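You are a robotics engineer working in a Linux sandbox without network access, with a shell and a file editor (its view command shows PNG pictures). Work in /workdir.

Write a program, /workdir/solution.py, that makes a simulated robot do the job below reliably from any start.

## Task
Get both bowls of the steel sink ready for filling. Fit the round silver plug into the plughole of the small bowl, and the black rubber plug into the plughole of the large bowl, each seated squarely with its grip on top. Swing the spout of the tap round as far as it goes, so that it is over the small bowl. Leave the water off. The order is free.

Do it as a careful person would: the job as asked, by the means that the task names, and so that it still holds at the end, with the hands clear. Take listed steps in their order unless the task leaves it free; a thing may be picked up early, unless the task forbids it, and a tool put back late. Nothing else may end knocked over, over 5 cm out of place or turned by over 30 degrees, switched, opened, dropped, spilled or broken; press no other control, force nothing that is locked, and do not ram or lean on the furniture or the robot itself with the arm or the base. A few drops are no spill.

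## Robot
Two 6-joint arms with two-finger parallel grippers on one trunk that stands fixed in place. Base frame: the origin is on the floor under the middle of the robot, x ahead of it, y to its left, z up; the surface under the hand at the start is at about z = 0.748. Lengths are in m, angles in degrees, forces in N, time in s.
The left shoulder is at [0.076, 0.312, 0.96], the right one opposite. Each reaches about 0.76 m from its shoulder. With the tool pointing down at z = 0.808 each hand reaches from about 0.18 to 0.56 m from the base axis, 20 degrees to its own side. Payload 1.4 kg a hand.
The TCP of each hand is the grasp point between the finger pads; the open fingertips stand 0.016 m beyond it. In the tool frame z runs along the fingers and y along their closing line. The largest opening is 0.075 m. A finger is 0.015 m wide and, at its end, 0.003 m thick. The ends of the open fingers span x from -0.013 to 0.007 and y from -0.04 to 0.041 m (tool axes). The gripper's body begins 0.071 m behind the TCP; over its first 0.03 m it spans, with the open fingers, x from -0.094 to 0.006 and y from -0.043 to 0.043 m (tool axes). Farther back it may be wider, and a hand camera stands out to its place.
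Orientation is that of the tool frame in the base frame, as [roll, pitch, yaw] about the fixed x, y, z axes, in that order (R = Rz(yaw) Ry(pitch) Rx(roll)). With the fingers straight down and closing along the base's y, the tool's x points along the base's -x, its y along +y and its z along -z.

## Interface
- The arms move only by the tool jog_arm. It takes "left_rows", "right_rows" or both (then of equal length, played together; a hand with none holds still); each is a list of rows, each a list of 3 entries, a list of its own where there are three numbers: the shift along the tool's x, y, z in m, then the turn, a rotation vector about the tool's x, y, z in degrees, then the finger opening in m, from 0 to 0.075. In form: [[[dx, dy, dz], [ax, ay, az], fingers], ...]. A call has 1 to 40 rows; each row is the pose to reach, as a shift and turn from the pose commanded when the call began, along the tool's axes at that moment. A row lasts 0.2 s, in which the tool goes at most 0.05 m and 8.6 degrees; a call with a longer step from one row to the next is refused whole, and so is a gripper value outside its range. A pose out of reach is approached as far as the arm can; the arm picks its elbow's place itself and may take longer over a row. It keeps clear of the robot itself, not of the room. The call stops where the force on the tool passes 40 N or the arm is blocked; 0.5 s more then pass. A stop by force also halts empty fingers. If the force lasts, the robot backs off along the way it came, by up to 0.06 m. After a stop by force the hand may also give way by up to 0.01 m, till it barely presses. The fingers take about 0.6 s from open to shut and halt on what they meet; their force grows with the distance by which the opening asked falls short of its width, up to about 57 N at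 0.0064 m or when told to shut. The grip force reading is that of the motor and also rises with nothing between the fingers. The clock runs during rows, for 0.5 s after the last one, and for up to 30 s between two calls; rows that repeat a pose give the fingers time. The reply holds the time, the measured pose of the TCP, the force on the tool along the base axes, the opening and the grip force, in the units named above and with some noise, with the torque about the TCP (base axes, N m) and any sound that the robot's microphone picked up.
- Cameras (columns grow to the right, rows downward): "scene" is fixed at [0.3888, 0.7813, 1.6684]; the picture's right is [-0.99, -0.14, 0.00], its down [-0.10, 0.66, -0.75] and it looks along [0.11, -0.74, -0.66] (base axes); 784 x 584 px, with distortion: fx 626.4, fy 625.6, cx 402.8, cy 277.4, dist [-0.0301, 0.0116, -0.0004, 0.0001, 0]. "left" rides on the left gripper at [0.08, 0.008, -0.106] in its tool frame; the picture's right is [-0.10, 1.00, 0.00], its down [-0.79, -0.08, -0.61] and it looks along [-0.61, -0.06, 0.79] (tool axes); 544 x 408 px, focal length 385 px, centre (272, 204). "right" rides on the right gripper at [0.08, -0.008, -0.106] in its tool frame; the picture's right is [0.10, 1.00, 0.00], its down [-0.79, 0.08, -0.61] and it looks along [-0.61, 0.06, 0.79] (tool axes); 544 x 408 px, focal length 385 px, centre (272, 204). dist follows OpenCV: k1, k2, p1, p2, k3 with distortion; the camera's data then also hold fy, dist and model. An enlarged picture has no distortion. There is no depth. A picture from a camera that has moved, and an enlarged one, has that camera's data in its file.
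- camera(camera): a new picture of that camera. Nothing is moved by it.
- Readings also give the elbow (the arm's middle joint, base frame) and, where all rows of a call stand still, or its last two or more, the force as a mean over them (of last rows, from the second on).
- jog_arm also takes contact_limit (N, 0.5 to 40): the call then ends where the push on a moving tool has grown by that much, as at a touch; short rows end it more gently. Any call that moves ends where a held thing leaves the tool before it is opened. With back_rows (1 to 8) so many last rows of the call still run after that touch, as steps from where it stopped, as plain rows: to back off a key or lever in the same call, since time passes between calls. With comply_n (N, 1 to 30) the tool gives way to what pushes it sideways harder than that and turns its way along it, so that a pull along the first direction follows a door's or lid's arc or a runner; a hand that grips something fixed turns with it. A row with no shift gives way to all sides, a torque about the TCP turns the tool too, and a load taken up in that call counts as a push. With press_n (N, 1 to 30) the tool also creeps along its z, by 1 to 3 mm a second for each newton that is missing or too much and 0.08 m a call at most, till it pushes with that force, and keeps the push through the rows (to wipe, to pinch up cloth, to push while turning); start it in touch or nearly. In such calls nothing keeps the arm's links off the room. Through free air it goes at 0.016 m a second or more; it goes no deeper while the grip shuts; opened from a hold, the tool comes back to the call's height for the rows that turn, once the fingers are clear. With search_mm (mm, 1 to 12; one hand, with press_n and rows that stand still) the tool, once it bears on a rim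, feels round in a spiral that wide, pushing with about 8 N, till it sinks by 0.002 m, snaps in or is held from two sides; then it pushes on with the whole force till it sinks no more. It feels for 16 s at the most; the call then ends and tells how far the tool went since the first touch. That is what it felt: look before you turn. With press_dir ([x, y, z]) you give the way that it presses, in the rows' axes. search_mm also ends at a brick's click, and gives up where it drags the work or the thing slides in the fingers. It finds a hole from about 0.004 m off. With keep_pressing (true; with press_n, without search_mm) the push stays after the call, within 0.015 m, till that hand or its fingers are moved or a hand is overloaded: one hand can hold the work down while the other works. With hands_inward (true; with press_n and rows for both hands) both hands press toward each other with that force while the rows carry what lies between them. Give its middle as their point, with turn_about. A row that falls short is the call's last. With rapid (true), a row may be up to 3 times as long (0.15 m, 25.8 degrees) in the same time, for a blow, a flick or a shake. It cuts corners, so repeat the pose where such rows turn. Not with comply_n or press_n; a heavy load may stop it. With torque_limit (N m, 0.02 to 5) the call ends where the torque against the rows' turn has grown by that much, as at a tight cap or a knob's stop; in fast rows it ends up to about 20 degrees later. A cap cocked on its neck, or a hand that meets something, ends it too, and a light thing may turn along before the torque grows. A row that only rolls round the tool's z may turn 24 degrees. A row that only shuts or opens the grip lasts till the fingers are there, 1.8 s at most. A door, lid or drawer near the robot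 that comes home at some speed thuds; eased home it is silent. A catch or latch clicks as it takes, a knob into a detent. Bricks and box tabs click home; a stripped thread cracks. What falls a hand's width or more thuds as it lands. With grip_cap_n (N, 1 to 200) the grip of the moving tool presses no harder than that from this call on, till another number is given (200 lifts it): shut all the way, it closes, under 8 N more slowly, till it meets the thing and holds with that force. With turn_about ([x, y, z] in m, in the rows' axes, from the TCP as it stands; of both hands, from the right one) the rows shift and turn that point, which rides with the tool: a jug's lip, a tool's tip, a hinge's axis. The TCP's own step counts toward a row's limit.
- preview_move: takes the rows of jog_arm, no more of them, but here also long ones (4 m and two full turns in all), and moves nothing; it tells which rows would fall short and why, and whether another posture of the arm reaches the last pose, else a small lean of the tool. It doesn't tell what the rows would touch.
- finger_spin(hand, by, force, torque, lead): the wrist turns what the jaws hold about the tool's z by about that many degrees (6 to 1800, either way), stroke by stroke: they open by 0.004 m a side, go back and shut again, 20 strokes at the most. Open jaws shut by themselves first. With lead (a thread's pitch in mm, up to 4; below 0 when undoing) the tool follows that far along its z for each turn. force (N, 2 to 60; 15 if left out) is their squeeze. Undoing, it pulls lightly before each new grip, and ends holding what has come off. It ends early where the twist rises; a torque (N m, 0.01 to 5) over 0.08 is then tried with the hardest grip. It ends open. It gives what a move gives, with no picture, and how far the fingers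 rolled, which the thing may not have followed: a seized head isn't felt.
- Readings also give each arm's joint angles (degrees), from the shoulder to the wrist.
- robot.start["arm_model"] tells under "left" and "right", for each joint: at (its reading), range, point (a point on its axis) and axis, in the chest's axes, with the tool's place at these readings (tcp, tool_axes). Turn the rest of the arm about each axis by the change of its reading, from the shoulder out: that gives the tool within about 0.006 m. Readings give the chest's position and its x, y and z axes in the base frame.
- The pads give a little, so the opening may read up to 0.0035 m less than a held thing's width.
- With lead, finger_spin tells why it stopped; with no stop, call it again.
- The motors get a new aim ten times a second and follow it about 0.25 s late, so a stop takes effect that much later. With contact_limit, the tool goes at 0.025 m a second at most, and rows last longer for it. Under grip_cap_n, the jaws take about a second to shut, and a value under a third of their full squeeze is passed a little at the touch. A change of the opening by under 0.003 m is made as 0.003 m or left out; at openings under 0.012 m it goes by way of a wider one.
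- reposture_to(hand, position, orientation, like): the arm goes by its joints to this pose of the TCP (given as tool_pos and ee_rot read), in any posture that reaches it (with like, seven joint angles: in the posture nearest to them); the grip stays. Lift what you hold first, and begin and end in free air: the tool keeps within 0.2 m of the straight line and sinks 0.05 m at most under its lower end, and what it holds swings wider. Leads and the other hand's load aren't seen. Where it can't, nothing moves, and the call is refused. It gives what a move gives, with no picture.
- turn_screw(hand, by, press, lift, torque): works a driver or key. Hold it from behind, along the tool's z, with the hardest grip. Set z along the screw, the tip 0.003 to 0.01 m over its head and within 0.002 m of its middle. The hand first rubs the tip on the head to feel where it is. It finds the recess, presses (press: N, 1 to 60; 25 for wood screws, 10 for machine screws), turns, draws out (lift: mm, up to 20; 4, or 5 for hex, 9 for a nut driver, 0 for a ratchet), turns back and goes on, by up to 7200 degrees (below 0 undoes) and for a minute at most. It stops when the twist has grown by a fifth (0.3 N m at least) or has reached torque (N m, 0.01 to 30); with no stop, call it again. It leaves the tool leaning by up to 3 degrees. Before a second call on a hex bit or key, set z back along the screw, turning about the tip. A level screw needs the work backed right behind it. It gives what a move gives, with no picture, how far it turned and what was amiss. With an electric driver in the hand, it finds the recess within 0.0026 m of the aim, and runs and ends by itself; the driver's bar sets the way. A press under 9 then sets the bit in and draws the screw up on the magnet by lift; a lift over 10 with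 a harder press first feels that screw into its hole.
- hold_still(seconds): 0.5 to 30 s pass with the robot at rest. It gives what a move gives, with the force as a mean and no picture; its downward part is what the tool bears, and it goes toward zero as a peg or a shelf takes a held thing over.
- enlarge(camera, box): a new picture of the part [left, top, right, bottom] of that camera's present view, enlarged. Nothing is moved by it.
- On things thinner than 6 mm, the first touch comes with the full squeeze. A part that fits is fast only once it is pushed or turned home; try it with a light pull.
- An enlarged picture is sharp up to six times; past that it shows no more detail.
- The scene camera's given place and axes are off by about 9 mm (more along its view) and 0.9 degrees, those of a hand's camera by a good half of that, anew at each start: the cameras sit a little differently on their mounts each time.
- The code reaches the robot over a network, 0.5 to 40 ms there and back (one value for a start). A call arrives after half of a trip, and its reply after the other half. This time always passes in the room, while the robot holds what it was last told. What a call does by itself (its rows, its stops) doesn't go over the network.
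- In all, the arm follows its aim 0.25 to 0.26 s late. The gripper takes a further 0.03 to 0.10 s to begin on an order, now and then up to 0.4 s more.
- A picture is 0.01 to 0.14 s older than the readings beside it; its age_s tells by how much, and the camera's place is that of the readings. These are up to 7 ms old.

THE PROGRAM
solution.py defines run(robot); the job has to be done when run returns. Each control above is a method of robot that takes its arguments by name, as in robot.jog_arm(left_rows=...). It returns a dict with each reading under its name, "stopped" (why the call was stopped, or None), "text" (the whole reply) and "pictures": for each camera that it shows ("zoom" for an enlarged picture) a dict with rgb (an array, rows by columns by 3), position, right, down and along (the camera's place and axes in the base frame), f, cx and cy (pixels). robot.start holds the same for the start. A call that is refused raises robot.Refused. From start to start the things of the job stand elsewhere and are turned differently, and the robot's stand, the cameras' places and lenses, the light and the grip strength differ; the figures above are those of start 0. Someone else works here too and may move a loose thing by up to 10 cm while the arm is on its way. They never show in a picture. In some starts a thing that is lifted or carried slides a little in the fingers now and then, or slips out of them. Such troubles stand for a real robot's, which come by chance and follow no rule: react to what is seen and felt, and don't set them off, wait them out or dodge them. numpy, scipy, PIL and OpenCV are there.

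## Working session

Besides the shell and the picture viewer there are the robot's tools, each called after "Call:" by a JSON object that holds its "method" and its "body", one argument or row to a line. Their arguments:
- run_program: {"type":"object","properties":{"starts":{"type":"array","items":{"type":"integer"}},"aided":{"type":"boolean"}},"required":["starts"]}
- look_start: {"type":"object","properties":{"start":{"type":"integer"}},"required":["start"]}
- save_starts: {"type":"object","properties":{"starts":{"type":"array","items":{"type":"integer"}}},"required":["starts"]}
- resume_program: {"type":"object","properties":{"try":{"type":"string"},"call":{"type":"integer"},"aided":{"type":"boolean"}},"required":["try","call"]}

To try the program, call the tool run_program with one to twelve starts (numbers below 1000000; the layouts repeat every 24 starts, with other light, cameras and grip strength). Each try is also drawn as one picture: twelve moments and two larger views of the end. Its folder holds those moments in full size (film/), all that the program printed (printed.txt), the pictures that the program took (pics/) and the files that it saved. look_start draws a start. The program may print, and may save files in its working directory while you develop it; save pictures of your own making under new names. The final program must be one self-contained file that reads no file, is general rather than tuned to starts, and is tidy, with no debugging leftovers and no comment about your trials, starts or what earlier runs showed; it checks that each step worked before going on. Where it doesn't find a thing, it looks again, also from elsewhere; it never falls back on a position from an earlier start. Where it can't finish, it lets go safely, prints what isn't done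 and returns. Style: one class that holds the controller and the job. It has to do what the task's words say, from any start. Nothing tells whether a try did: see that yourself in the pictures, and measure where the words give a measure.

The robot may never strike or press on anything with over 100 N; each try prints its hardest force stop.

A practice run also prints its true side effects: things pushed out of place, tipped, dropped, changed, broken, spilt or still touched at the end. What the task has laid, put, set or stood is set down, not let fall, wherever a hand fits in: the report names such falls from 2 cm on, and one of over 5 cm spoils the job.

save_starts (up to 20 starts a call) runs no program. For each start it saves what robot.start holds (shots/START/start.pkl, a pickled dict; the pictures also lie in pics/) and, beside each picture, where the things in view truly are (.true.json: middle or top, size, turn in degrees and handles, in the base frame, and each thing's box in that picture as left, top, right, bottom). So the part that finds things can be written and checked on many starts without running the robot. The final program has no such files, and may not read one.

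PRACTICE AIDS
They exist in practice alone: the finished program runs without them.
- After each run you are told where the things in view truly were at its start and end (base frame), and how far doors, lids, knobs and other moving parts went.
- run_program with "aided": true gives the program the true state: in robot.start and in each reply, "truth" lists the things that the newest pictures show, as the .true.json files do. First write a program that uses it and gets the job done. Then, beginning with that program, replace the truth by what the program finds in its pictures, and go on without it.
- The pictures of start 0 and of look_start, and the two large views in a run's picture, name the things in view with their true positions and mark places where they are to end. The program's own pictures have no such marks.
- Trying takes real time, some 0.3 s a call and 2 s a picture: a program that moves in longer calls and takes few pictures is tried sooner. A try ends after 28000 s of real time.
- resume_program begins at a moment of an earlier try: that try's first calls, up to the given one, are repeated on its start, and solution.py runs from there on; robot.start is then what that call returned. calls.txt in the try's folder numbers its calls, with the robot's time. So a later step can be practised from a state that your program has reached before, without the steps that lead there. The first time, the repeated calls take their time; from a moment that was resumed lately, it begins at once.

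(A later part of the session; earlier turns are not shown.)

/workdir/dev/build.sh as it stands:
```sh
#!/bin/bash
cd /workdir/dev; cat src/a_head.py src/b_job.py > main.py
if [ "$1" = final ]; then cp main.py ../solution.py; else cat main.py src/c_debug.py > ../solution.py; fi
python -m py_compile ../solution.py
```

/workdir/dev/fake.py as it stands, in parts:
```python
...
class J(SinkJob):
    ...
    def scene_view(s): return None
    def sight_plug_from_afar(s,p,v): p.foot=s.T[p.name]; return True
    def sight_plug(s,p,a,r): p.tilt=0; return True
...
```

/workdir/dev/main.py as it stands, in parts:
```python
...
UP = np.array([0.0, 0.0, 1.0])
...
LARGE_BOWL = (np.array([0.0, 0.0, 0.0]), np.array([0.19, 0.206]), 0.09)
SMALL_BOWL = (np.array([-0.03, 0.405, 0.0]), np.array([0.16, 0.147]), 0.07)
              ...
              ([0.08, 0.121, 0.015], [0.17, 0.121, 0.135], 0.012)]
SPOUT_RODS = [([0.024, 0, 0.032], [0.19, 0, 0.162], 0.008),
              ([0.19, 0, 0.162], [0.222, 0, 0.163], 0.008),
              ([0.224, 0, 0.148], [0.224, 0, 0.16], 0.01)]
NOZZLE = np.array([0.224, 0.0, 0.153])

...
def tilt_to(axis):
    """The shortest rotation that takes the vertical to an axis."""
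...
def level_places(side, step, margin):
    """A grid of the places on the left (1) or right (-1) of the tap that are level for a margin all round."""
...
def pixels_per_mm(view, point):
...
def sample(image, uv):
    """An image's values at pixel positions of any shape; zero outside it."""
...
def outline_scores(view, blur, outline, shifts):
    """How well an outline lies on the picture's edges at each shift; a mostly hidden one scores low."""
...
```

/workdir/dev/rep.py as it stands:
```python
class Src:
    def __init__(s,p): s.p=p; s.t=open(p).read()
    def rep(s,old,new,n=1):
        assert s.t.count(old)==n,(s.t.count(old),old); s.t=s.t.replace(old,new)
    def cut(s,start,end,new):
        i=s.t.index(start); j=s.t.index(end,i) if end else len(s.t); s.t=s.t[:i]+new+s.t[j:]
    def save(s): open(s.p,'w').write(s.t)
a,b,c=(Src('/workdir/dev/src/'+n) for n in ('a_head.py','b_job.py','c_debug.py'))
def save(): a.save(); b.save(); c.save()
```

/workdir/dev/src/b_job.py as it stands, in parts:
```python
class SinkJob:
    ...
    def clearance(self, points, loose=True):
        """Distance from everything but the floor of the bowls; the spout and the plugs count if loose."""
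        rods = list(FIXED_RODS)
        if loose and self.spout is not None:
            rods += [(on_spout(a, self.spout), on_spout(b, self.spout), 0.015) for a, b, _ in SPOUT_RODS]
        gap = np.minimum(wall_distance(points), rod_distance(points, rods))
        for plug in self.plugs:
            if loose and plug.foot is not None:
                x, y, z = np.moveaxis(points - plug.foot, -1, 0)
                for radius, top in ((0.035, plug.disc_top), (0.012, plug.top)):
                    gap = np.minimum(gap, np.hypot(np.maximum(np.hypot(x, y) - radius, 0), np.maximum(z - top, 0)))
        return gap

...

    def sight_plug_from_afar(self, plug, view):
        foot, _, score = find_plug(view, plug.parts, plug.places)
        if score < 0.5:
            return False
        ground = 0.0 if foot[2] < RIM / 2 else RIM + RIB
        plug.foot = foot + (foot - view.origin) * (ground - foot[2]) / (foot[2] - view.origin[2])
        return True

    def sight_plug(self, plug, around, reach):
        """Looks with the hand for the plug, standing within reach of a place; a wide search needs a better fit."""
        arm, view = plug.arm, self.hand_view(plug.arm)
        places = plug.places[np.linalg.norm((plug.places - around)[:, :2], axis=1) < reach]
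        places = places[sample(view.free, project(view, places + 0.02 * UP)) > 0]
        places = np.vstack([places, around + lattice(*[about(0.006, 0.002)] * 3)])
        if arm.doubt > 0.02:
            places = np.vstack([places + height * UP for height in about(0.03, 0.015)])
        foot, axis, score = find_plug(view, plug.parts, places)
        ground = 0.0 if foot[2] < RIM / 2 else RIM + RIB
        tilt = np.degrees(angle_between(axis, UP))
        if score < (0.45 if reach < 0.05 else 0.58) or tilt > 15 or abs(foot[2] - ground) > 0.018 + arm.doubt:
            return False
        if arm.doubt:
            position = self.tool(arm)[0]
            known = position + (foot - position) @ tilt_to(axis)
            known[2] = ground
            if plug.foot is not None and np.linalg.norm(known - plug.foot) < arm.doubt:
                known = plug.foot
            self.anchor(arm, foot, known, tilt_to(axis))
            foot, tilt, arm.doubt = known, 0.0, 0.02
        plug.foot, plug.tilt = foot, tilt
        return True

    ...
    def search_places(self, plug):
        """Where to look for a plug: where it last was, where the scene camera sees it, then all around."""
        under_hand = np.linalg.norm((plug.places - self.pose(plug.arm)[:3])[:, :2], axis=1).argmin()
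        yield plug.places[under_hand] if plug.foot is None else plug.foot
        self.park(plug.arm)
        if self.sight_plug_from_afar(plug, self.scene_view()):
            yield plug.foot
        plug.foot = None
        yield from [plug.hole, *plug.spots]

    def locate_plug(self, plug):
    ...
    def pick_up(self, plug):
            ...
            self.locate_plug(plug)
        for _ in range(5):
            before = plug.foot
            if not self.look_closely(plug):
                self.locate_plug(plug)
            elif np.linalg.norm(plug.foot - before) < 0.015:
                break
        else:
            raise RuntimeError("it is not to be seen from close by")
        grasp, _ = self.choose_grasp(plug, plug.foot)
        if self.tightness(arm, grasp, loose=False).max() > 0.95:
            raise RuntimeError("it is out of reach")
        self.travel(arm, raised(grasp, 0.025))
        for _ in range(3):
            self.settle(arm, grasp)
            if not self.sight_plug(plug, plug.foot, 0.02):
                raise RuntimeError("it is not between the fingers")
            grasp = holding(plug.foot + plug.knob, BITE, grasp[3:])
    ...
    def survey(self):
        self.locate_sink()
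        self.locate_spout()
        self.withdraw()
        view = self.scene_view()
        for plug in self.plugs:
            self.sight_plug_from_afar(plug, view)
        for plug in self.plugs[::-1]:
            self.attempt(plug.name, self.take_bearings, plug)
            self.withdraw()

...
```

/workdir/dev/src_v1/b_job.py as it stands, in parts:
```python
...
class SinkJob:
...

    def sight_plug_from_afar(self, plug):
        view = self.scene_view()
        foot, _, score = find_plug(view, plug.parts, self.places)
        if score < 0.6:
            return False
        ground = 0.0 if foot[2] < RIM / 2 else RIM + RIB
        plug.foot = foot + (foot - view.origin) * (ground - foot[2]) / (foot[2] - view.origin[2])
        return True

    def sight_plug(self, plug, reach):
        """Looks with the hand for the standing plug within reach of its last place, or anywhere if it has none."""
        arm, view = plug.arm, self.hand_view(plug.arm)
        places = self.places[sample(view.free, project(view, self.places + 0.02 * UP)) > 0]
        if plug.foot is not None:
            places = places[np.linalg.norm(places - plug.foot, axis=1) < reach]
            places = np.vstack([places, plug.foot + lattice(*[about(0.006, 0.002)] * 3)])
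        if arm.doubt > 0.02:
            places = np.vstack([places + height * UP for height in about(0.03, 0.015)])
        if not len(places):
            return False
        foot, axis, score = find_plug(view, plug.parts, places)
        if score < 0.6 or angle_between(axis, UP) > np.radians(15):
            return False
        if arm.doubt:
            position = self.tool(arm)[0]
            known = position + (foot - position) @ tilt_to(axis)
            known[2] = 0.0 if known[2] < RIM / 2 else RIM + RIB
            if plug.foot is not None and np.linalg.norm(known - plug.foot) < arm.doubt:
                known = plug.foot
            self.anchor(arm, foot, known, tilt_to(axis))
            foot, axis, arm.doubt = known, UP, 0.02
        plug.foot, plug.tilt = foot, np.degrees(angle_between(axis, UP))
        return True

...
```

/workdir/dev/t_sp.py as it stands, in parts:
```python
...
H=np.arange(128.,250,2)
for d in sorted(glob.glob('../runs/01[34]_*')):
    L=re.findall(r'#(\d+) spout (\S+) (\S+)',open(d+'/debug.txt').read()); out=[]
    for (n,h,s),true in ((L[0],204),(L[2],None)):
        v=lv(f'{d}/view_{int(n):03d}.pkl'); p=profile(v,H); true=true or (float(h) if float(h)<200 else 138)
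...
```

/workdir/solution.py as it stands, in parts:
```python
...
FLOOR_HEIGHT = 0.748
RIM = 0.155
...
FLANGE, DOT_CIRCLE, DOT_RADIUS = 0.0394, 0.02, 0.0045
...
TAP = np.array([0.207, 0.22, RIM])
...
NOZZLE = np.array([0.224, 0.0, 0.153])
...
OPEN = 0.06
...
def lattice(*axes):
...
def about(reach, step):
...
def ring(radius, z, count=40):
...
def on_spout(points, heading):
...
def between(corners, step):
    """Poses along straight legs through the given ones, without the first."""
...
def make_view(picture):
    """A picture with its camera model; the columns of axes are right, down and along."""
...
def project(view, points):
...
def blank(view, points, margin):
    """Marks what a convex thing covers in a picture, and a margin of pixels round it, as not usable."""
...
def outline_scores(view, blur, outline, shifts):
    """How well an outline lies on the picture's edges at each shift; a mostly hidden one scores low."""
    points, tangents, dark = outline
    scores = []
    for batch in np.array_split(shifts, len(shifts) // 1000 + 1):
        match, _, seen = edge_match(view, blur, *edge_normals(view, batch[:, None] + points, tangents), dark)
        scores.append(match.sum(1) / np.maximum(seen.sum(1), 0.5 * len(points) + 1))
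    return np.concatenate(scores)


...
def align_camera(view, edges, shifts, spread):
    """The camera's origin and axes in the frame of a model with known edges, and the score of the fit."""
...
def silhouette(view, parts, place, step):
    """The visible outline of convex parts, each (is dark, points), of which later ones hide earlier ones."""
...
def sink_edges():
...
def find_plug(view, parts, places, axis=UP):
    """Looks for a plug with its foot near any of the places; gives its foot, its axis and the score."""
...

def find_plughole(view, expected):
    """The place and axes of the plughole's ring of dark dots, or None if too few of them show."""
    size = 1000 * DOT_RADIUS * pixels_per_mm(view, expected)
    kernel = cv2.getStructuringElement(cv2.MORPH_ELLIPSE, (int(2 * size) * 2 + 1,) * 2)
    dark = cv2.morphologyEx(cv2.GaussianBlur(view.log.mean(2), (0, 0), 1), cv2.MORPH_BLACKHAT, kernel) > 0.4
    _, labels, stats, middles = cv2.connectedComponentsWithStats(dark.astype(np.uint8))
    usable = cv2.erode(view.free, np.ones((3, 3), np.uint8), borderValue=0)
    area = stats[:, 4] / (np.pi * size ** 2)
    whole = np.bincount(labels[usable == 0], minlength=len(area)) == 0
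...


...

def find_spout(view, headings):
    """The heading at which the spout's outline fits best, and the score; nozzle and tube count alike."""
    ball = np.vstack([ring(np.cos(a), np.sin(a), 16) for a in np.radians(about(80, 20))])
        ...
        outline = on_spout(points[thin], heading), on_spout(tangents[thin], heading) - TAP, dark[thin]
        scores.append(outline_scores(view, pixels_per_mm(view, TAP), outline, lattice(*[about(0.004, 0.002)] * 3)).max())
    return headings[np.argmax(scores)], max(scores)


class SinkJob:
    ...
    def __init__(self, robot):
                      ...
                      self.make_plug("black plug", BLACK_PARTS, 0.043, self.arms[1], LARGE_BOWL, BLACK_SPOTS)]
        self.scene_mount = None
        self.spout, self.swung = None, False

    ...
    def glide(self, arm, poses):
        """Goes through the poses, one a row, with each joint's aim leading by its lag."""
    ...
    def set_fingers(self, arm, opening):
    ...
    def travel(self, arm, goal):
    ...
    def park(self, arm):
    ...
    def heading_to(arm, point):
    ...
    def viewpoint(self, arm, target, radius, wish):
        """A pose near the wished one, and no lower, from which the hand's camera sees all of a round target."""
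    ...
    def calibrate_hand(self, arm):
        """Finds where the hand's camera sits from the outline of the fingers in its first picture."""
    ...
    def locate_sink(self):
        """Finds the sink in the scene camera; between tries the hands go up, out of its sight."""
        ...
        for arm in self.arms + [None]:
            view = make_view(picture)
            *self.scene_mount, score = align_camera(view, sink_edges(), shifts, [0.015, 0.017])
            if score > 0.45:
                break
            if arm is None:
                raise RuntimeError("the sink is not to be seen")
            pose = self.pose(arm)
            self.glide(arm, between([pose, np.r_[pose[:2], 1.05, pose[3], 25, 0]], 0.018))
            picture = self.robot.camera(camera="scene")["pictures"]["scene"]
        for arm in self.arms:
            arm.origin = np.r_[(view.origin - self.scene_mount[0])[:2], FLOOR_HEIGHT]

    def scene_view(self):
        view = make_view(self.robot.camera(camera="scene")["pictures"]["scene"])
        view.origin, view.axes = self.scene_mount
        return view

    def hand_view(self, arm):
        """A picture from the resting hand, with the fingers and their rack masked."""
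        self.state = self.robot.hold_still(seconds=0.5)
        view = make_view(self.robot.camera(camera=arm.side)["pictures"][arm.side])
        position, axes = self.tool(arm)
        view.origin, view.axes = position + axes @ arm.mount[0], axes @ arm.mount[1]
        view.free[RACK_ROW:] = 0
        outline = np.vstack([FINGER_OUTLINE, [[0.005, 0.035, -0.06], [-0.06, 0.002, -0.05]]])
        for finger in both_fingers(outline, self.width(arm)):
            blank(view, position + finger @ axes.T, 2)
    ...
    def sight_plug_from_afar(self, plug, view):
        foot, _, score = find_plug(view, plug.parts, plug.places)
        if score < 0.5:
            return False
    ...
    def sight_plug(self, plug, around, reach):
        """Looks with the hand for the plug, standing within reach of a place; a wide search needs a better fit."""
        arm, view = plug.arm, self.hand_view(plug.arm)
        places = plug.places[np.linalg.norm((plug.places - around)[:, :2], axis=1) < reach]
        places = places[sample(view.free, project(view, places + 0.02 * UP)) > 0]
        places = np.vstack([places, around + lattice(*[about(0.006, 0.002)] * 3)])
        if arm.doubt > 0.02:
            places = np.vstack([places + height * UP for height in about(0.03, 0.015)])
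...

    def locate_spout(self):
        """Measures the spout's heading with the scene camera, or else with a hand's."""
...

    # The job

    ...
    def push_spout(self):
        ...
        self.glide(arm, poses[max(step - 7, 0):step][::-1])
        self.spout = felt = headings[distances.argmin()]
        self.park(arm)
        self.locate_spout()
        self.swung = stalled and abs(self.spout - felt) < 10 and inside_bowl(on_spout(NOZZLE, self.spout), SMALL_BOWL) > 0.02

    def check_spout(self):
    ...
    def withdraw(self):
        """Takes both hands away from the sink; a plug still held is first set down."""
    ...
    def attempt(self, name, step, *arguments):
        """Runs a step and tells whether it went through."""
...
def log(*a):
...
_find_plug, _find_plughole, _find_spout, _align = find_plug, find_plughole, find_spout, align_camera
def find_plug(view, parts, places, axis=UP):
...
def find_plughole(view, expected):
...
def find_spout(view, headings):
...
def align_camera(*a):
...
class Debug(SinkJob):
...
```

```bash
cd /workdir/dev; cat > e.py <<'EOF'
from rep import *
b.rep("        self.scene_mount = None\n","        self.scene, self.scene_twist = None, None\n")
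b.cut("            view = make_view(picture)\n            *self.scene_mount","    def hand_view",'''            view = make_view(picture)
            origin, axes, score = align_camera(view, sink_edges(), shifts, [0.015, 0.017])
            if score > 0.45:
                break
            if arm is None:
                raise RuntimeError("it is not to be seen")
            pose = self.pose(arm)
            self.glide(arm, between([pose, np.r_[pose[:2], 1.05, pose[3], 25, 0]], 0.018))
            picture = self.robot.camera(camera="scene")["pictures"]["scene"]
        for arm in self.arms:
            arm.origin = np.r_[(view.origin - origin)[:2], FLOOR_HEIGHT]
        self.scene, self.scene_twist = view, axes @ view.axes.T
        view.origin, view.axes = origin, axes

    def scene_view(self, points=None):
        """A new picture from the scene camera; if points are given, of the part round them, enlarged."""
        if points is None:
            view = make_view(self.robot.camera(camera="scene")["pictures"]["scene"])
        else:
            uv = project(self.scene, points)
            box = np.clip([uv.min(0) - 12, uv.max(0) + 12], 0, self.scene.free.shape[::-1]).astype(int)
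            view = make_view(self.robot.enlarge(camera="scene", box=box.ravel().tolist())["pictures"]["zoom"])
        view.origin, view.axes = self.scene.origin, self.scene_twist @ view.axes
        return view

''')
b.cut("    def locate_spout","    # The job",'''    def spout_views(self, headings):
        """Pictures of the spout's range, each with how far off it may be: from the scene camera, then from the hands."""
        nozzles = np.array([on_spout(NOZZLE, heading) for heading in headings])
        yield self.scene_view(np.vstack([nozzles, TAP])), 0.005
        for arm in self.arms:
            self.park(arm)
            yield self.scene_view(np.vstack([nozzles, TAP])), 0.005
        for arm in self.arms:
            target = nozzles.mean(0)
            wish = np.r_[target[0] - 0.2, target[1] + 0.05 * arm.sign, RIM + 0.25, self.heading_to(arm, target), 35, 0]
            self.set_fingers(arm, OPEN)
            self.travel(arm, self.viewpoint(arm, target, 0.08, wish))
            view = self.hand_view(arm)
            self.park(arm)
            yield view, 0.012 + arm.doubt / 2

    def locate_spout(self):
        """Measures the spout's heading; as it is only pushed one way, it is not sought far behind the last one."""
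        headings = np.arange(128.0, 250 if self.spout is None else self.spout + 25)
        for view, slack in self.spout_views(headings):
            heading, score = find_spout(view, headings, slack)
            if score > 0.45:
                self.spout = heading
                return
        raise RuntimeError("it is not to be seen")

''')
b.rep('''        self.spout = felt = headings[distances.argmin()]
        self.park(arm)
        self.locate_spout()
''','''        self.spout = felt = headings[distances.argmin()]
        self.park(arm)
        self.spout = headings[0]
        self.locate_spout()
''')
a.rep("def find_spout(view, headings):","def find_spout(view, headings, slack):")
a.rep('''    scores = []
    for heading in headings:
        points, tangents, dark = silhouette(view, parts, lambda p: on_spout''','''    shifts = lattice(about(slack, slack / 6), about(slack, slack / 6), [0.0]) @ view.axes.T
    scores = []
    for heading in headings:
        points, tangents, dark = silhouette(view, parts, lambda p: on_spout''')
a.rep("outline, lattice(*[about(0.004, 0.002)] * 3)).max())","outline, shifts).max())")
# plughole is no plug
b.rep('''        foot, _, score = find_plug(view, plug.parts, plug.places)
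''','''        unlike_hole = (np.linalg.norm(plug.places - plug.hole, axis=1) > 0.03) | plug.soft
        foot, _, score = find_plug(view, plug.parts, plug.places[unlike_hole])
''')
b.rep('''        arm, view = plug.arm, self.hand_view(plug.arm)
        places = plug.places[''','''        arm, view = plug.arm, self.hand_view(plug.arm)
        bare_hole = not plug.soft and find_plughole(view, plug.hole)
        if bare_hole:
            blank(view, ring(FLANGE, 0) + bare_hole[0], 2)
        places = plug.places[''')
c.rep('''def find_spout(view, headings):
    h, s = _find_spout(view, headings)''','''def find_spout(view, headings, slack):
    h, s = _find_spout(view, headings, slack)''')
c.rep('''def find_plughole(view, expected):
    r = _find_plughole(view, expected)
''','''def find_plughole(view, expected):
    r = _find_plughole(view, expected)
    if traceback.extract_stack()[-2].name == "sight_plug":
        if r: log("   bare hole")
        return r
''')
save()
EOF
python e.py; ./build.sh
cat > /tmp/tail.py <<'EOF'

def run(robot):
    job = Debug(robot)
    try:
        for arm in job.arms: job.calibrate_hand(arm)
        job.locate_sink(); job.locate_spout(); job.withdraw()
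        def allviews():
            H = np.arange(128., 250)
            for k, (view, slack) in enumerate(job.spout_views(H)):
                if k in (0, 3, 4): print(k, view.free.shape, find_spout(view, H, slack), end=" ")
            print()
        allviews()
        for plug in job.plugs: job.attempt("", job.take_bearings, plug); job.withdraw()
        job.attempt("spout", job.push_spout); job.withdraw()
        allviews()
    except Exception:
        print(traceback.format_exc()[-900:])
EOF
cat /tmp/tail.py >> ../solution.py
```

```text
(no output)
```

Call:
{"method": "run_program", "body": {
  "starts": [20,21,22,13,14]
}}

```text
start 20: the program ran to its end; ended at 141 s after 76 calls; force stops 0; side effects: none; picture: runs/015_start20/film.png
truly, at the start (base frame, m): plug middle [0.473, 0.385, 0.919], turned -61.0 degrees; small bowl plughole top [0.555, 0.1, 0.748], turned -90.0 degrees; large bowl plug middle [0.699, -0.369, 0.776], turned -28.0 degrees; large bowl plughole top [0.585, -0.305, 0.748], turned -90.0 degrees; tap spout middle [0.664, -0.143, 1.017], turned to 50.0 degrees (shut 0.0, open 115.0); pot scraper middle [0.683, -0.184, 0.815], turned -90.0 degrees; mixer tap lever middle [0.787, -0.094, 1.009], turned to -0.0 degrees (shut 0.0, open 28.0); dish liquid bottle middle [0.28, -0.655, 0.852], turned -100.0 degrees
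truly, at the end (base frame, m): plug middle [0.473, 0.385, 0.919], turned -61.0 degrees; small bowl plughole top [0.555, 0.1, 0.748], turned -90.0 degrees; large bowl plug middle [0.699, -0.369, 0.776], turned -28.0 degrees; large bowl plughole top [0.585, -0.305, 0.748], turned -90.0 degrees; tap spout middle [0.685, 0.006, 1.017], turned to 115.0 degrees (shut 0.0, open 115.0); garden spray trigger middle [0.065, -0.657, 1.018], turned to -0.0 degrees (shut 0.0, open 20.0); dish liquid bottle middle [0.28, -0.655, 0.852], turned -100.0 degrees; garden spray bottle middle [0.096, -0.666, 0.918], turned -105.0 degrees; lemon cleaner bottle middle [0.243, -0.796, 0.893], turned -10.0 degrees
truly, parts that move: tap spout turns from 0 (shut) to 115 (open) degrees: 50 at the start, 50 to 115 on the way, 115 at the end; mixer tap lever turns from 0 (shut) to 28 (open) degrees: -0 at the start, -0 to -0 on the way, -0 at the end; garden spray trigger turns from 0 (shut) to 20 (open) degrees: -0 at the start, -0 to -0 on the way, -0 at the end
0 (585, 784) (np.float64(204.0), np.float64(0.6741163044229602)) 3 (408, 544) (np.float64(212.0), np.float64(0.5550112953750828)) 4 (408, 544) (np.float64(197.0), np.float64(0.5176181521974709)) 
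0 (585, 784) (np.float64(137.0), np.float64(0.6204932874765419)) 3 (408, 544) (np.float64(138.0), np.float64(0.5630060496658)) 4 (408, 544) (np.float64(145.0), np.float64(0.6785189381219628))

start 21: the program ran to its end; ended at 146 s after 79 calls; force stops 0; side effects: none; picture: runs/015_start21/film.png
truly, at the start (base frame, m): plug middle [0.558, 0.295, 0.919], turned 174.0 degrees; small bowl plughole top [0.555, 0.1, 0.748], turned -90.0 degrees; large bowl plug middle [0.57, -0.272, 0.776], turned -100.0 degrees; large bowl plughole top [0.585, -0.305, 0.748], turned -90.0 degrees; tap spout middle [0.664, -0.143, 1.017], turned to 50.0 degrees (shut 0.0, open 115.0); pot scraper middle [0.683, -0.184, 0.815], turned -90.0 degrees; mixer tap lever middle [0.787, -0.094, 1.009], turned to -0.0 degrees (shut 0.0, open 28.0); dish liquid bottle middle [0.28, -0.655, 0.852], turned -100.0 degrees
truly, at the end (base frame, m): plug middle [0.558, 0.295, 0.919], turned 174.0 degrees; small bowl plughole top [0.555, 0.1, 0.748], turned -90.0 degrees; large bowl plug middle [0.57, -0.272, 0.776], turned -100.0 degrees; large bowl plughole top [0.585, -0.305, 0.748], turned -90.0 degrees; tap spout middle [0.685, 0.006, 1.017], turned to 115.0 degrees (shut 0.0, open 115.0); dish liquid bottle middle [0.28, -0.655, 0.852], turned -100.0 degrees; garden spray bottle middle [0.096, -0.666, 0.918], turned -105.0 degrees; lemon cleaner bottle middle [0.243, -0.796, 0.893], turned -10.0 degrees
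truly, parts that move: tap spout turns from 0 (shut) to 115 (open) degrees: 50 at the start, 50 to 115 on the way, 115 at the end; mixer tap lever turns from 0 (shut) to 28 (open) degrees: -0 at the start, -0 to -0 on the way, -0 at the end; garden spray trigger turns from 0 (shut) to 20 (open) degrees: -0 at the start, -0 to -0 on the way, -0 at the end
0 (585, 784) (np.float64(201.0), np.float64(0.6605492735981641)) 3 (408, 544) (np.float64(219.0), np.float64(0.6286623897791673)) 4 (408, 544) (np.float64(198.0), np.float64(0.46907752674713854)) 
0 (585, 784) (np.float64(137.0), np.float64(0.5977412913220701)) 3 (408, 544) (np.float64(139.0), np.float64(0.5993727219144204)) 4 (408, 544) (np.float64(137.0), np.float64(0.7287270506411042))

start 22: the program ran to its end; ended at 149 s after 77 calls; force stops 0; side effects: none; picture: runs/015_start22/film.png
truly, at the start (base frame, m): plug middle [0.51, 0.467, 0.919], turned 37.0 degrees; small bowl plughole top [0.605, 0.1, 0.748], turned -90.0 degrees; large bowl plug middle [0.669, -0.328, 0.776], turned -112.0 degrees; large bowl plughole top [0.635, -0.305, 0.748], turned -90.0 degrees; tap spout middle [0.714, -0.143, 1.017], turned to 50.0 degrees (shut 0.0, open 115.0); dish liquid bottle middle [0.33, -0.655, 0.852], turned -100.0 degrees; garden spray bottle middle [0.146, -0.666, 0.918], turned -105.0 degrees; pot scraper middle [0.733, -0.184, 0.815], turned -90.0 degrees
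truly, at the end (base frame, m): plug middle [0.51, 0.467, 0.919], turned 37.0 degrees; small bowl plughole top [0.605, 0.1, 0.748], turned -90.0 degrees; large bowl plug middle [0.669, -0.328, 0.776], turned -112.0 degrees; large bowl plughole top [0.635, -0.305, 0.748], turned -90.0 degrees; tap spout middle [0.729, -0.002, 1.017], turned to 110.6 degrees (shut 0.0, open 115.0); garden spray trigger middle [0.115, -0.657, 1.018], turned to -0.0 degrees (shut 0.0, open 20.0); garden spray bottle middle [0.146, -0.666, 0.918], turned -105.0 degrees; dish liquid bottle middle [0.33, -0.655, 0.852], turned -100.0 degrees; lemon cleaner bottle middle [0.293, -0.796, 0.893], turned -10.0 degrees
truly, parts that move: tap spout turns from 0 (shut) to 115 (open) degrees: 50 at the start, 50 to 110.6 on the way, 110.6 at the end; mixer tap lever turns from 0 (shut) to 28 (open) degrees: -0 at the start, -0 to -0 on the way, -0 at the end; garden spray trigger turns from 0 (shut) to 20 (open) degrees: -0 at the start, -0 to -0 on the way, -0 at the end
0 (585, 784) (np.float64(202.0), np.float64(0.6345384942874764)) 3 (408, 544) (np.float64(201.0), np.float64(0.5877590130926306)) 4 (408, 544) (np.float64(198.0), np.float64(0.5059362661187671)) 
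0 (585, 784) (np.float64(142.0), np.float64(0.5165980151570592)) 3 (408, 544) (np.float64(146.0), np.float64(0.6338508950037376)) 4 (408, 544) (np.float64(143.0), np.float64(0.6358192570491802))

start 13: the program ran to its end; ended at 141 s after 75 calls; force stops 0; side effects: none; picture: runs/015_start13/film.png
truly, at the start (base frame, m): plug middle [0.6, 0.32, 0.919], turned 163.0 degrees; small bowl plughole top [0.605, 0.1, 0.748], turned -90.0 degrees; large bowl plug middle [0.717, -0.352, 0.776], turned 108.0 degrees; large bowl plughole top [0.635, -0.305, 0.748], turned -90.0 degrees; tap spout middle [0.714, -0.143, 1.017], turned to 50.0 degrees (shut 0.0, open 115.0); dish liquid bottle middle [0.33, -0.655, 0.852], turned -100.0 degrees; garden spray bottle middle [0.146, -0.666, 0.918], turned -105.0 degrees; pot scraper middle [0.733, -0.184, 0.815], turned -90.0 degrees
truly, at the end (base frame, m): plug middle [0.6, 0.32, 0.919], turned 163.0 degrees; small bowl plughole top [0.605, 0.1, 0.748], turned -90.0 degrees; large bowl plug middle [0.717, -0.352, 0.776], turned 108.0 degrees; large bowl plughole top [0.635, -0.305, 0.748], turned -90.0 degrees; tap spout middle [0.731, 0.0, 1.017], turned to 112.0 degrees (shut 0.0, open 115.0); garden spray bottle middle [0.146, -0.666, 0.918], turned -105.0 degrees; dish liquid bottle middle [0.33, -0.655, 0.852], turned -100.0 degrees
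truly, parts that move: tap spout turns from 0 (shut) to 115 (open) degrees: 50 at the start, 50 to 112 on the way, 112 at the end; mixer tap lever turns from 0 (shut) to 28 (open) degrees: -0 at the start, -0 to -0 on the way, -0 at the end
0 (585, 784) (np.float64(206.0), np.float64(0.6008568856427471)) 3 (408, 544) (np.float64(205.0), np.float64(0.6199089240191948)) 4 (408, 544) (np.float64(196.0), np.float64(0.561967095050702)) 
0 (585, 784) (np.float64(144.0), np.float64(0.6499458979320832)) 3 (408, 544) (np.float64(141.0), np.float64(0.5948777463867144)) 4 (408, 544) (np.float64(140.0), np.float64(0.6755923110618051))

start 14: the program ran to its end; ended at 148 s after 76 calls; force stops 0; side effects: none; picture: runs/015_start14/film.png
truly, at the start (base frame, m): plug middle [0.438, 0.533, 0.919], turned 31.0 degrees; small bowl plughole top [0.555, 0.15, 0.748], turned -90.0 degrees; large bowl plug middle [0.576, -0.24, 0.776], turned -47.0 degrees; large bowl plughole top [0.585, -0.255, 0.748], turned -90.0 degrees; tap spout middle [0.664, -0.093, 1.017], turned to 50.0 degrees (shut 0.0, open 115.0); pot scraper middle [0.683, -0.134, 0.815], turned -90.0 degrees; dish liquid bottle middle [0.28, -0.605, 0.852], turned -100.0 degrees; mixer tap lever middle [0.787, -0.044, 1.009], turned to -0.0 degrees (shut 0.0, open 28.0)
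truly, at the end (base frame, m): plug middle [0.438, 0.533, 0.919], turned 31.0 degrees; large bowl plug middle [0.576, -0.24, 0.776], turned -47.0 degrees; large bowl plughole top [0.585, -0.255, 0.748], turned -90.0 degrees; tap spout middle [0.685, 0.056, 1.017], turned to 115.0 degrees (shut 0.0, open 115.0); garden spray trigger middle [0.065, -0.607, 1.018], turned to -0.0 degrees (shut 0.0, open 20.0); dish liquid bottle middle [0.28, -0.605, 0.852], turned -100.0 degrees; garden spray bottle middle [0.096, -0.616, 0.918], turned -105.0 degrees; lemon cleaner bottle middle [0.243, -0.746, 0.893], turned -10.0 degrees; lemon cleaner trigger middle [0.238, -0.774, 0.968], turned to -0.0 degrees (shut 0.0, open 20.0)
truly, parts that move: tap spout turns from 0 (shut) to 115 (open) degrees: 50 at the start, 50 to 115 on the way, 115 at the end; mixer tap lever turns from 0 (shut) to 28 (open) degrees: -0 at the start, -0 to -0 on the way, -0 at the end; garden spray trigger turns from 0 (shut) to 20 (open) degrees: -0 at the start, -0 to -0 on the way, -0 at the end; lemon cleaner trigger turns from 0 (shut) to 20 (open) degrees: -0 at the start, -0 to -0 on the way, -0 at the end
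0 (585, 784) (np.float64(203.0), np.float64(0.6235188587851603)) 3 (408, 544) (np.float64(216.0), np.float64(0.6176052567694007)) 4 (408, 544) (np.float64(198.0), np.float64(0.470893965247043)) 
0 (585, 784) (np.float64(140.0), np.float64(0.576312334293309)) 3 (408, 544) (np.float64(139.0), np.float64(0.6026940922722664)) 4 (408, 544) (np.float64(142.0), np.float64(0.6869183821137415))
```

```bash
cd /workdir/dev; ./build.sh; sed -e "s/01\[34\]_\*/015_*/; s/(L\[2\],None)/(L[-3],None)/" t_sp.py > t_sp2.py; python t_sp2.py; cd ../runs; for d in 015_start21 015_start22; do grep -E "#.* spout" $d/debug.txt | tr '\n' ' '; echo; done; python - <<'EOF'
import re,cv2,numpy as np
ims=[]
for d in ('015_start21','015_start22'):
    L=re.findall(r'#(\d+) spout',open(d+'/debug.txt').read())
    for n in L[1:4]+L[-3:]: ims.append(cv2.resize(cv2.imread(f'{d}/dbg_{int(n):03d}.jpg'),(480,360)))
cv2.imwrite('/tmp/t.png',np.vstack([np.hstack(ims[i:i+3]) for i in range(0,12,3)]))
EOF
```

```text
015_start13 true 206 0.61 false 218 0.31 / 172 0.22 | true 144 0.65 false 216 0.29 / 214 0.23
015_start14 true 202 0.60 false 142 0.45 / 142 0.45 | true 140 0.54 false 244 0.28 / 214 0.21
015_start20 true 202 0.69 false 230 0.37 / 184 0.30 | true 138 0.61 false 230 0.35 / 184 0.27
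015_start21 true 202 0.68 false 228 0.41 / 190 0.24 | true 138 0.59 false 228 0.38 / 208 0.21
015_start22 true 202 0.64 false 234 0.37 / 188 0.33 | true 142 0.51 false 232 0.32 / 206 0.25
   #1 spout 202.0 0.69    #2 spout 201.0 0.66    #3 spout 219.0 0.63    #4 spout 198.0 0.47    #8 spout 204.0 0.66    #9 spout 137.0 0.60    #10 spout 137.0 0.60    #11 spout 139.0 0.60    #12 spout 137.0 0.73 
   #1 spout 203.0 0.64    #2 spout 202.0 0.63    #3 spout 201.0 0.59    #4 spout 198.0 0.51    #8 spout 203.0 0.64    #9 spout 142.0 0.49    #10 spout 142.0 0.52    #11 spout 146.0 0.63    #12 spout 143.0 0.64 
```

View /tmp/t.png

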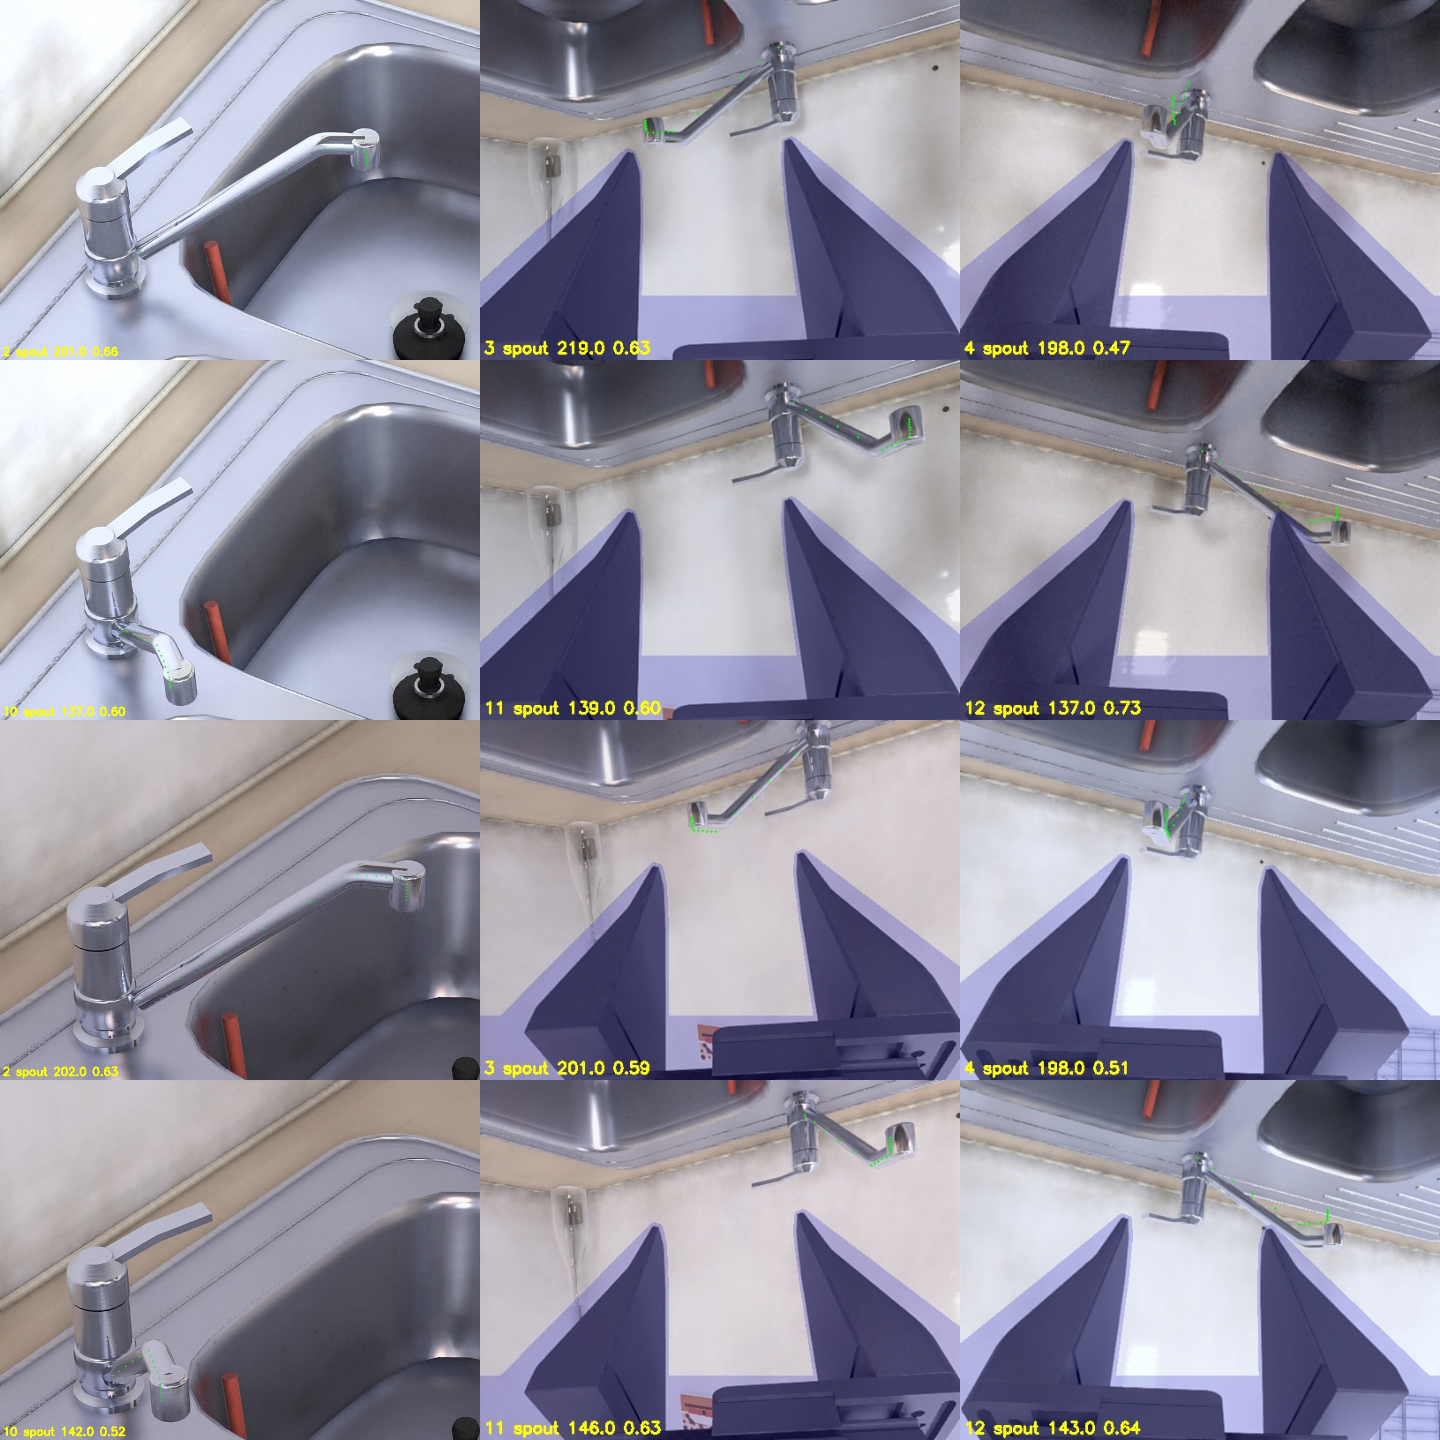

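```bash
cd /workdir/dev; cat > t_sp3.py <<'EOF'
import main as M; from main import *; from views import *
from scipy.optimize import minimize
V=[]
for d in sorted(glob.glob('../runs/015_*')):
    L=re.findall(r'#(\d+) spout (\S+) (\S+)',open(d+'/debug.txt').read())
    end={'13':141,'22':142.4}.get(d[-2:],138)
    V+= [(lv(f'{d}/view_{int(L[1][0]):03d}.pkl'),203),(lv(f'{d}/view_{int(L[-3][0]):03d}.pkl'),end)]
def rods(p):
    z0,kx,kz,r1,r2,nx,n0,n1,rn,ez=p
    return [([0.024,0,z0],[kx,0,kz],r1),([kx,0,kz],[nx,0,ez],r2),([nx,0,n0],[nx,0,n1],rn)]
def sc(view,heading,R,step=.001):
    parts=[(False,np.vstack([ring(r,0)@tilt_to(np.subtract(b,a)).T+e for e in (a,b)])) for a,b,r in R]
    points,tangents,dark=silhouette(view,parts,lambda p:on_spout(p,heading),0.002)
    thin=(points[:,0]>0.17)|(np.arange(len(points))%4==0)
    o=on_spout(points[thin],heading),on_spout(tangents[thin],heading)-TAP,dark[thin]
    return outline_scores(view,pixels_per_mm(view,TAP),o,lattice(about(0.006,step),about(0.006,step),[0])@view.axes.T).max()
p=np.array([.032,.19,.162,.008,.008,.224,.14,.168,.0125,.163])
f=lambda p:np.mean([sc(v,h,rods(p)) for v,h in V])
best=f(p); print(best)
for step in (.002,.002,.001,.001,.0005):
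    for k in range(len(p)):
        for s in (1,-1):
            while True:
                q=p.copy(); q[k]+=s*step; g=f(q)
                if g>best+1e-4: p,best=q,g
                else: break
    print(p.round(4),round(best,3),flush=True)
H=np.arange(128.,250,2)
for v,h in V:
    P=np.array([sc(v,x,rods(p)) for x in H]); near=np.abs(H-h)<=12; F=np.where(near,-1,P)
    print(h,H[P.argmax()],P.max().round(2),H[F.argmax()],F.max().round(2))
EOF
timeout 570 python t_sp3.py
```

```text
0.6002282629001545
[0.034  0.188  0.16   0.008  0.008  0.224  0.142  0.166  0.0125 0.165 ] 0.644
[0.034  0.186  0.16   0.008  0.008  0.224  0.142  0.166  0.0125 0.165 ] 0.65
[0.032  0.186  0.16   0.008  0.008  0.224  0.142  0.166  0.0125 0.164 ] 0.657
[0.032  0.186  0.16   0.008  0.008  0.224  0.142  0.166  0.0125 0.164 ] 0.657
[0.032 0.186 0.16  0.008 0.008 0.224 0.142 0.166 0.012 0.164] 0.659
203 204.0 0.58 218.0 0.3
141 144.0 0.68 216.0 0.28
203 204.0 0.73 140.0 0.35
138 140.0 0.75 246.0 0.24
203 206.0 0.64 230.0 0.36
138 140.0 0.73 232.0 0.3
203 204.0 0.71 224.0 0.37
138 138.0 0.7 226.0 0.34
203 204.0 0.67 232.0 0.32
142.4 142.0 0.68 232.0 0.29
```

```bash
cd /workdir/dev; cat > e.py <<'EOF'
from rep import *
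a.cut("SPOUT_RODS = ","NOZZLE =",'''SPOUT_RODS = [([0.024, 0, 0.032], [0.186, 0, 0.16], 0.008),
              ([0.186, 0, 0.16], [0.224, 0, 0.164], 0.008),
              ([0.224, 0, 0.142], [0.224, 0, 0.166], 0.012)]
SPOUT_RANGE = np.arange(128.0, 256)
''')
a.cut("def find_spout",None,'''def find_spout(view, slack):
    """The heading at which the spout's outline fits best, and the score; nozzle and tube count alike."""
    parts = [(False, np.vstack([ring(radius, 0) @ tilt_to(np.subtract(b, a)).T + end for end in (a, b)]))
             for a, b, radius in SPOUT_RODS]
    shifts = lattice(about(slack, slack / 6), about(slack, slack / 6), [0.0]) @ view.axes.T
    scores = []
    for heading in SPOUT_RANGE:
        points, tangents, dark = silhouette(view, parts, lambda p: on_spout(p, heading), 0.002)
        thin = (points[:, 0] > 0.17) | (np.arange(len(points)) % 4 == 0)
        outline = on_spout(points[thin], heading), on_spout(tangents[thin], heading) - TAP, dark[thin]
        scores.append(outline_scores(view, pixels_per_mm(view, TAP), outline, shifts).max())
    return SPOUT_RANGE[np.argmax(scores)], max(scores)
''')
b.cut("    def spout_views","    # The job",'''    def spout_views(self):
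        """Pictures of the spout, each with how far off it may be: from the scene camera, then from the hands."""
        sweep = np.array([TAP] + [on_spout(NOZZLE, heading) for heading in SPOUT_RANGE])
        yield self.scene_view(sweep), 0.006
        for arm in self.arms:
            self.park(arm)
        yield self.scene_view(sweep), 0.006
        for arm in self.arms:
            target = sweep.mean(0)
            wish = np.r_[target[0] - 0.2, target[1] + 0.05 * arm.sign, RIM + 0.25, self.heading_to(arm, target), 35, 0]
            self.set_fingers(arm, OPEN)
            self.travel(arm, self.viewpoint(arm, target, 0.08, wish))
            view = self.hand_view(arm)
            self.park(arm)
            yield view, 0.012 + arm.doubt / 2

    def locate_spout(self):
        for view, slack in self.spout_views():
            heading, score = find_spout(view, slack)
            if score > 0.45:
                self.spout = heading
                return
        raise RuntimeError("it is not to be seen")

''')
b.rep("        self.spout = headings[0]\n","")
c.rep("(view, headings, slack)","(view, slack)",2)
save()
EOF
python e.py; ./build.sh; cat > t_fp.py <<'EOF'
import main as M; from main import *; from views import *
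import sys
res={}
for d in sorted(glob.glob('../runs/01[34]_*'))[int(sys.argv[1])::2]:
    for name,reach,n in re.findall(r'sight_plug (\w+) plug  (0.1\d)\n   #(\d+) plug',open(d+'/debug.txt').read())[:14]:
        v=lv(f'{d}/view_{int(n):03d}.pkl'); side=1 if name=='silver' else -1; hole=(SMALL_BOWL if side>0 else LARGE_BOWL)[0]
        bare=side>0 and find_plughole(v,hole)
        if bare: blank(v,ring(FLANGE,0)+bare[0],2)
        true=v.score>.5 and not (bare and np.linalg.norm((v.foot-hole)[:2])<.03)
        if true: blank(v,np.vstack([c for _,c in v.parts])@tilt_to(v.axis).T+v.foot,6)
        P=level_places(side,.004,.01); P=P[np.linalg.norm((P-v.foot)[:,:2],axis=1)<.16]; P=P[sample(v.free,project(v,P+.02*UP))>0]
        f,a,s=find_plug(v,v.parts,P)
        res.setdefault((name,reach),[]).append((round(v.score,2) if true else None,round(s,2),d[8:],n))
for k,r in res.items():
    print(k,'true',sorted(float(x[0]) for x in r if x[0])[:10],'false',[(float(x[1]),x[2],x[3]) for x in sorted(r,key=lambda x:-x[1])[:5]],len(r))
EOF
(python t_fp.py 0 > /tmp/f0 &); python t_fp.py 1; sleep 10; cat /tmp/f0
```

```text
('silver', '0.16') true [0.56, 0.56, 0.57, 0.6, 0.65, 0.67, 0.68, 0.7, 0.72, 0.83] false [(0.46, '013_start17', '6'), (0.42, '014_start15', '6'), (0.4, '013_start12', '8'), (0.4, '013_start14', '7'), (0.38, '013_start12', '6')] 20
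('silver', '0.13') true [0.7, 0.73, 0.75, 0.76, 0.77, 0.78, 0.8, 0.81, 0.82] false [(0.42, '014_start23', '7'), (0.41, '014_start15', '8'), (0.4, '013_start17', '8'), (0.4, '014_start19', '7'), (0.37, '013_start17', '7')] 9
('black', '0.16') true [0.82, 0.92, 0.93, 0.93, 0.93, 0.93, 0.93, 0.94, 0.94, 0.94] false [(0.37, '014_start23', '24'), (0.33, '013_start14', '39'), (0.32, '013_start12', '26'), (0.31, '013_start12', '37'), (0.31, '014_start21', '96')] 19
('black', '0.13') true [0.79, 0.87, 0.89, 0.9, 0.91, 0.92, 0.94] false [(0.4, '013_start14', '23'), (0.39, '013_start12', '29'), (0.28, '013_start12', '27'), (0.25, '014_start15', '22'), (0.25, '014_start23', '25')] 8
('silver', '0.16') true [0.53, 0.55, 0.62, 0.63, 0.65, 0.66, 0.67, 0.68, 0.68, 0.69] false [(0.58, '014_start13', '11'), (0.51, '013_start16', '7'), (0.44, '014_start18', '9'), (0.43, '014_start18', '7'), (0.43, '014_start20', '6')] 32
('silver', '0.13') true [0.59, 0.6, 0.6, 0.63, 0.65, 0.73, 0.74, 0.74, 0.76, 0.76] false [(0.42, '013_start11', '7'), (0.41, '014_start22', '9'), (0.39, '014_start22', '8'), (0.38, '014_start20', '7'), (0.37, '014_start20', '8')] 15
('black', '0.16') true [0.82, 0.84, 0.89, 0.89, 0.9, 0.93, 0.93, 0.93, 0.93, 0.94] false [(0.38, '013_start16', '5'), (0.35, '013_start11', '39'), (0.34, '014_start22', '5'), (0.33, '013_start13', '59'), (0.32, '014_start22', '40')] 17
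('black', '0.13') true [0.79, 0.79, 0.8, 0.86, 0.88, 0.94] false [(0.36, '013_start16', '34'), (0.34, '014_start18', '23'), (0.32, '014_start20', '23'), (0.31, '013_start13', '52'), (0.28, '014_start22', '41')] 6
```

```bash
cd /workdir/dev; cat > e.py <<'EOF'
from rep import *
b.rep('''        under_hand = np.linalg.norm((plug.places - self.pose(plug.arm)[:3])[:, :2], axis=1).argmin()
        yield plug.places[under_hand] if plug.foot is None else plug.foot
        self.park(plug.arm)
        if self.sight_plug_from_afar(plug, self.scene_view()):
''','''        if plug.foot is not None:
            yield plug.foot
        self.park(plug.arm)
        if self.sight_plug_from_afar(plug):
''')
b.rep('''    def sight_plug_from_afar(self, plug, view):
''','''    def sight_plug_from_afar(self, plug):
        """Looks for the plug with the scene camera; in it, a bright plug cannot be told from its plughole."""
        view = self.scene_view(plug.places)
''')
b.rep('''        view = self.scene_view()
        for plug in self.plugs:
            self.sight_plug_from_afar(plug, view)
''','''        for plug in self.plugs:
            self.sight_plug_from_afar(plug)
''')
b.cut("    def scene_view","    def hand_view",'''    def scene_view(self, points):
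        """An enlarged picture of the part of the scene round some points."""
        uv = project(self.scene, points)
        box = np.clip([uv.min(0) - 15, uv.max(0) + 15], 0, self.scene.free.shape[::-1]).astype(int)
        view = make_view(self.robot.enlarge(camera="scene", box=box.ravel().tolist())["pictures"]["zoom"])
        view.origin, view.axes = self.scene.origin, self.scene_twist @ view.axes
        return view

''')
b.rep("if score < (0.45 if reach < 0.05 else 0.58) or","if score < 0.48 or")
b.rep('''standing within reach of a place; a wide search needs a better fit."""''','''standing within reach of a place."""''')
b.rep('''        else:
            raise RuntimeError("it is not to be seen from close by")''','''        else:
            plug.foot = None
            raise RuntimeError("it is not to be seen from close by")''')
save()
EOF
python e.py; ./build.sh; sed -i 's/def sight_plug_from_afar(s,p,v)/def sight_plug_from_afar(s,p)/' fake.py; python fake.py 0 | head -3 | cut -c1-200
```

```text
Done.
0 [np.True_, np.True_] True 4s 3s 54 r0:0.92q3 |
   r2:0.06f |
```

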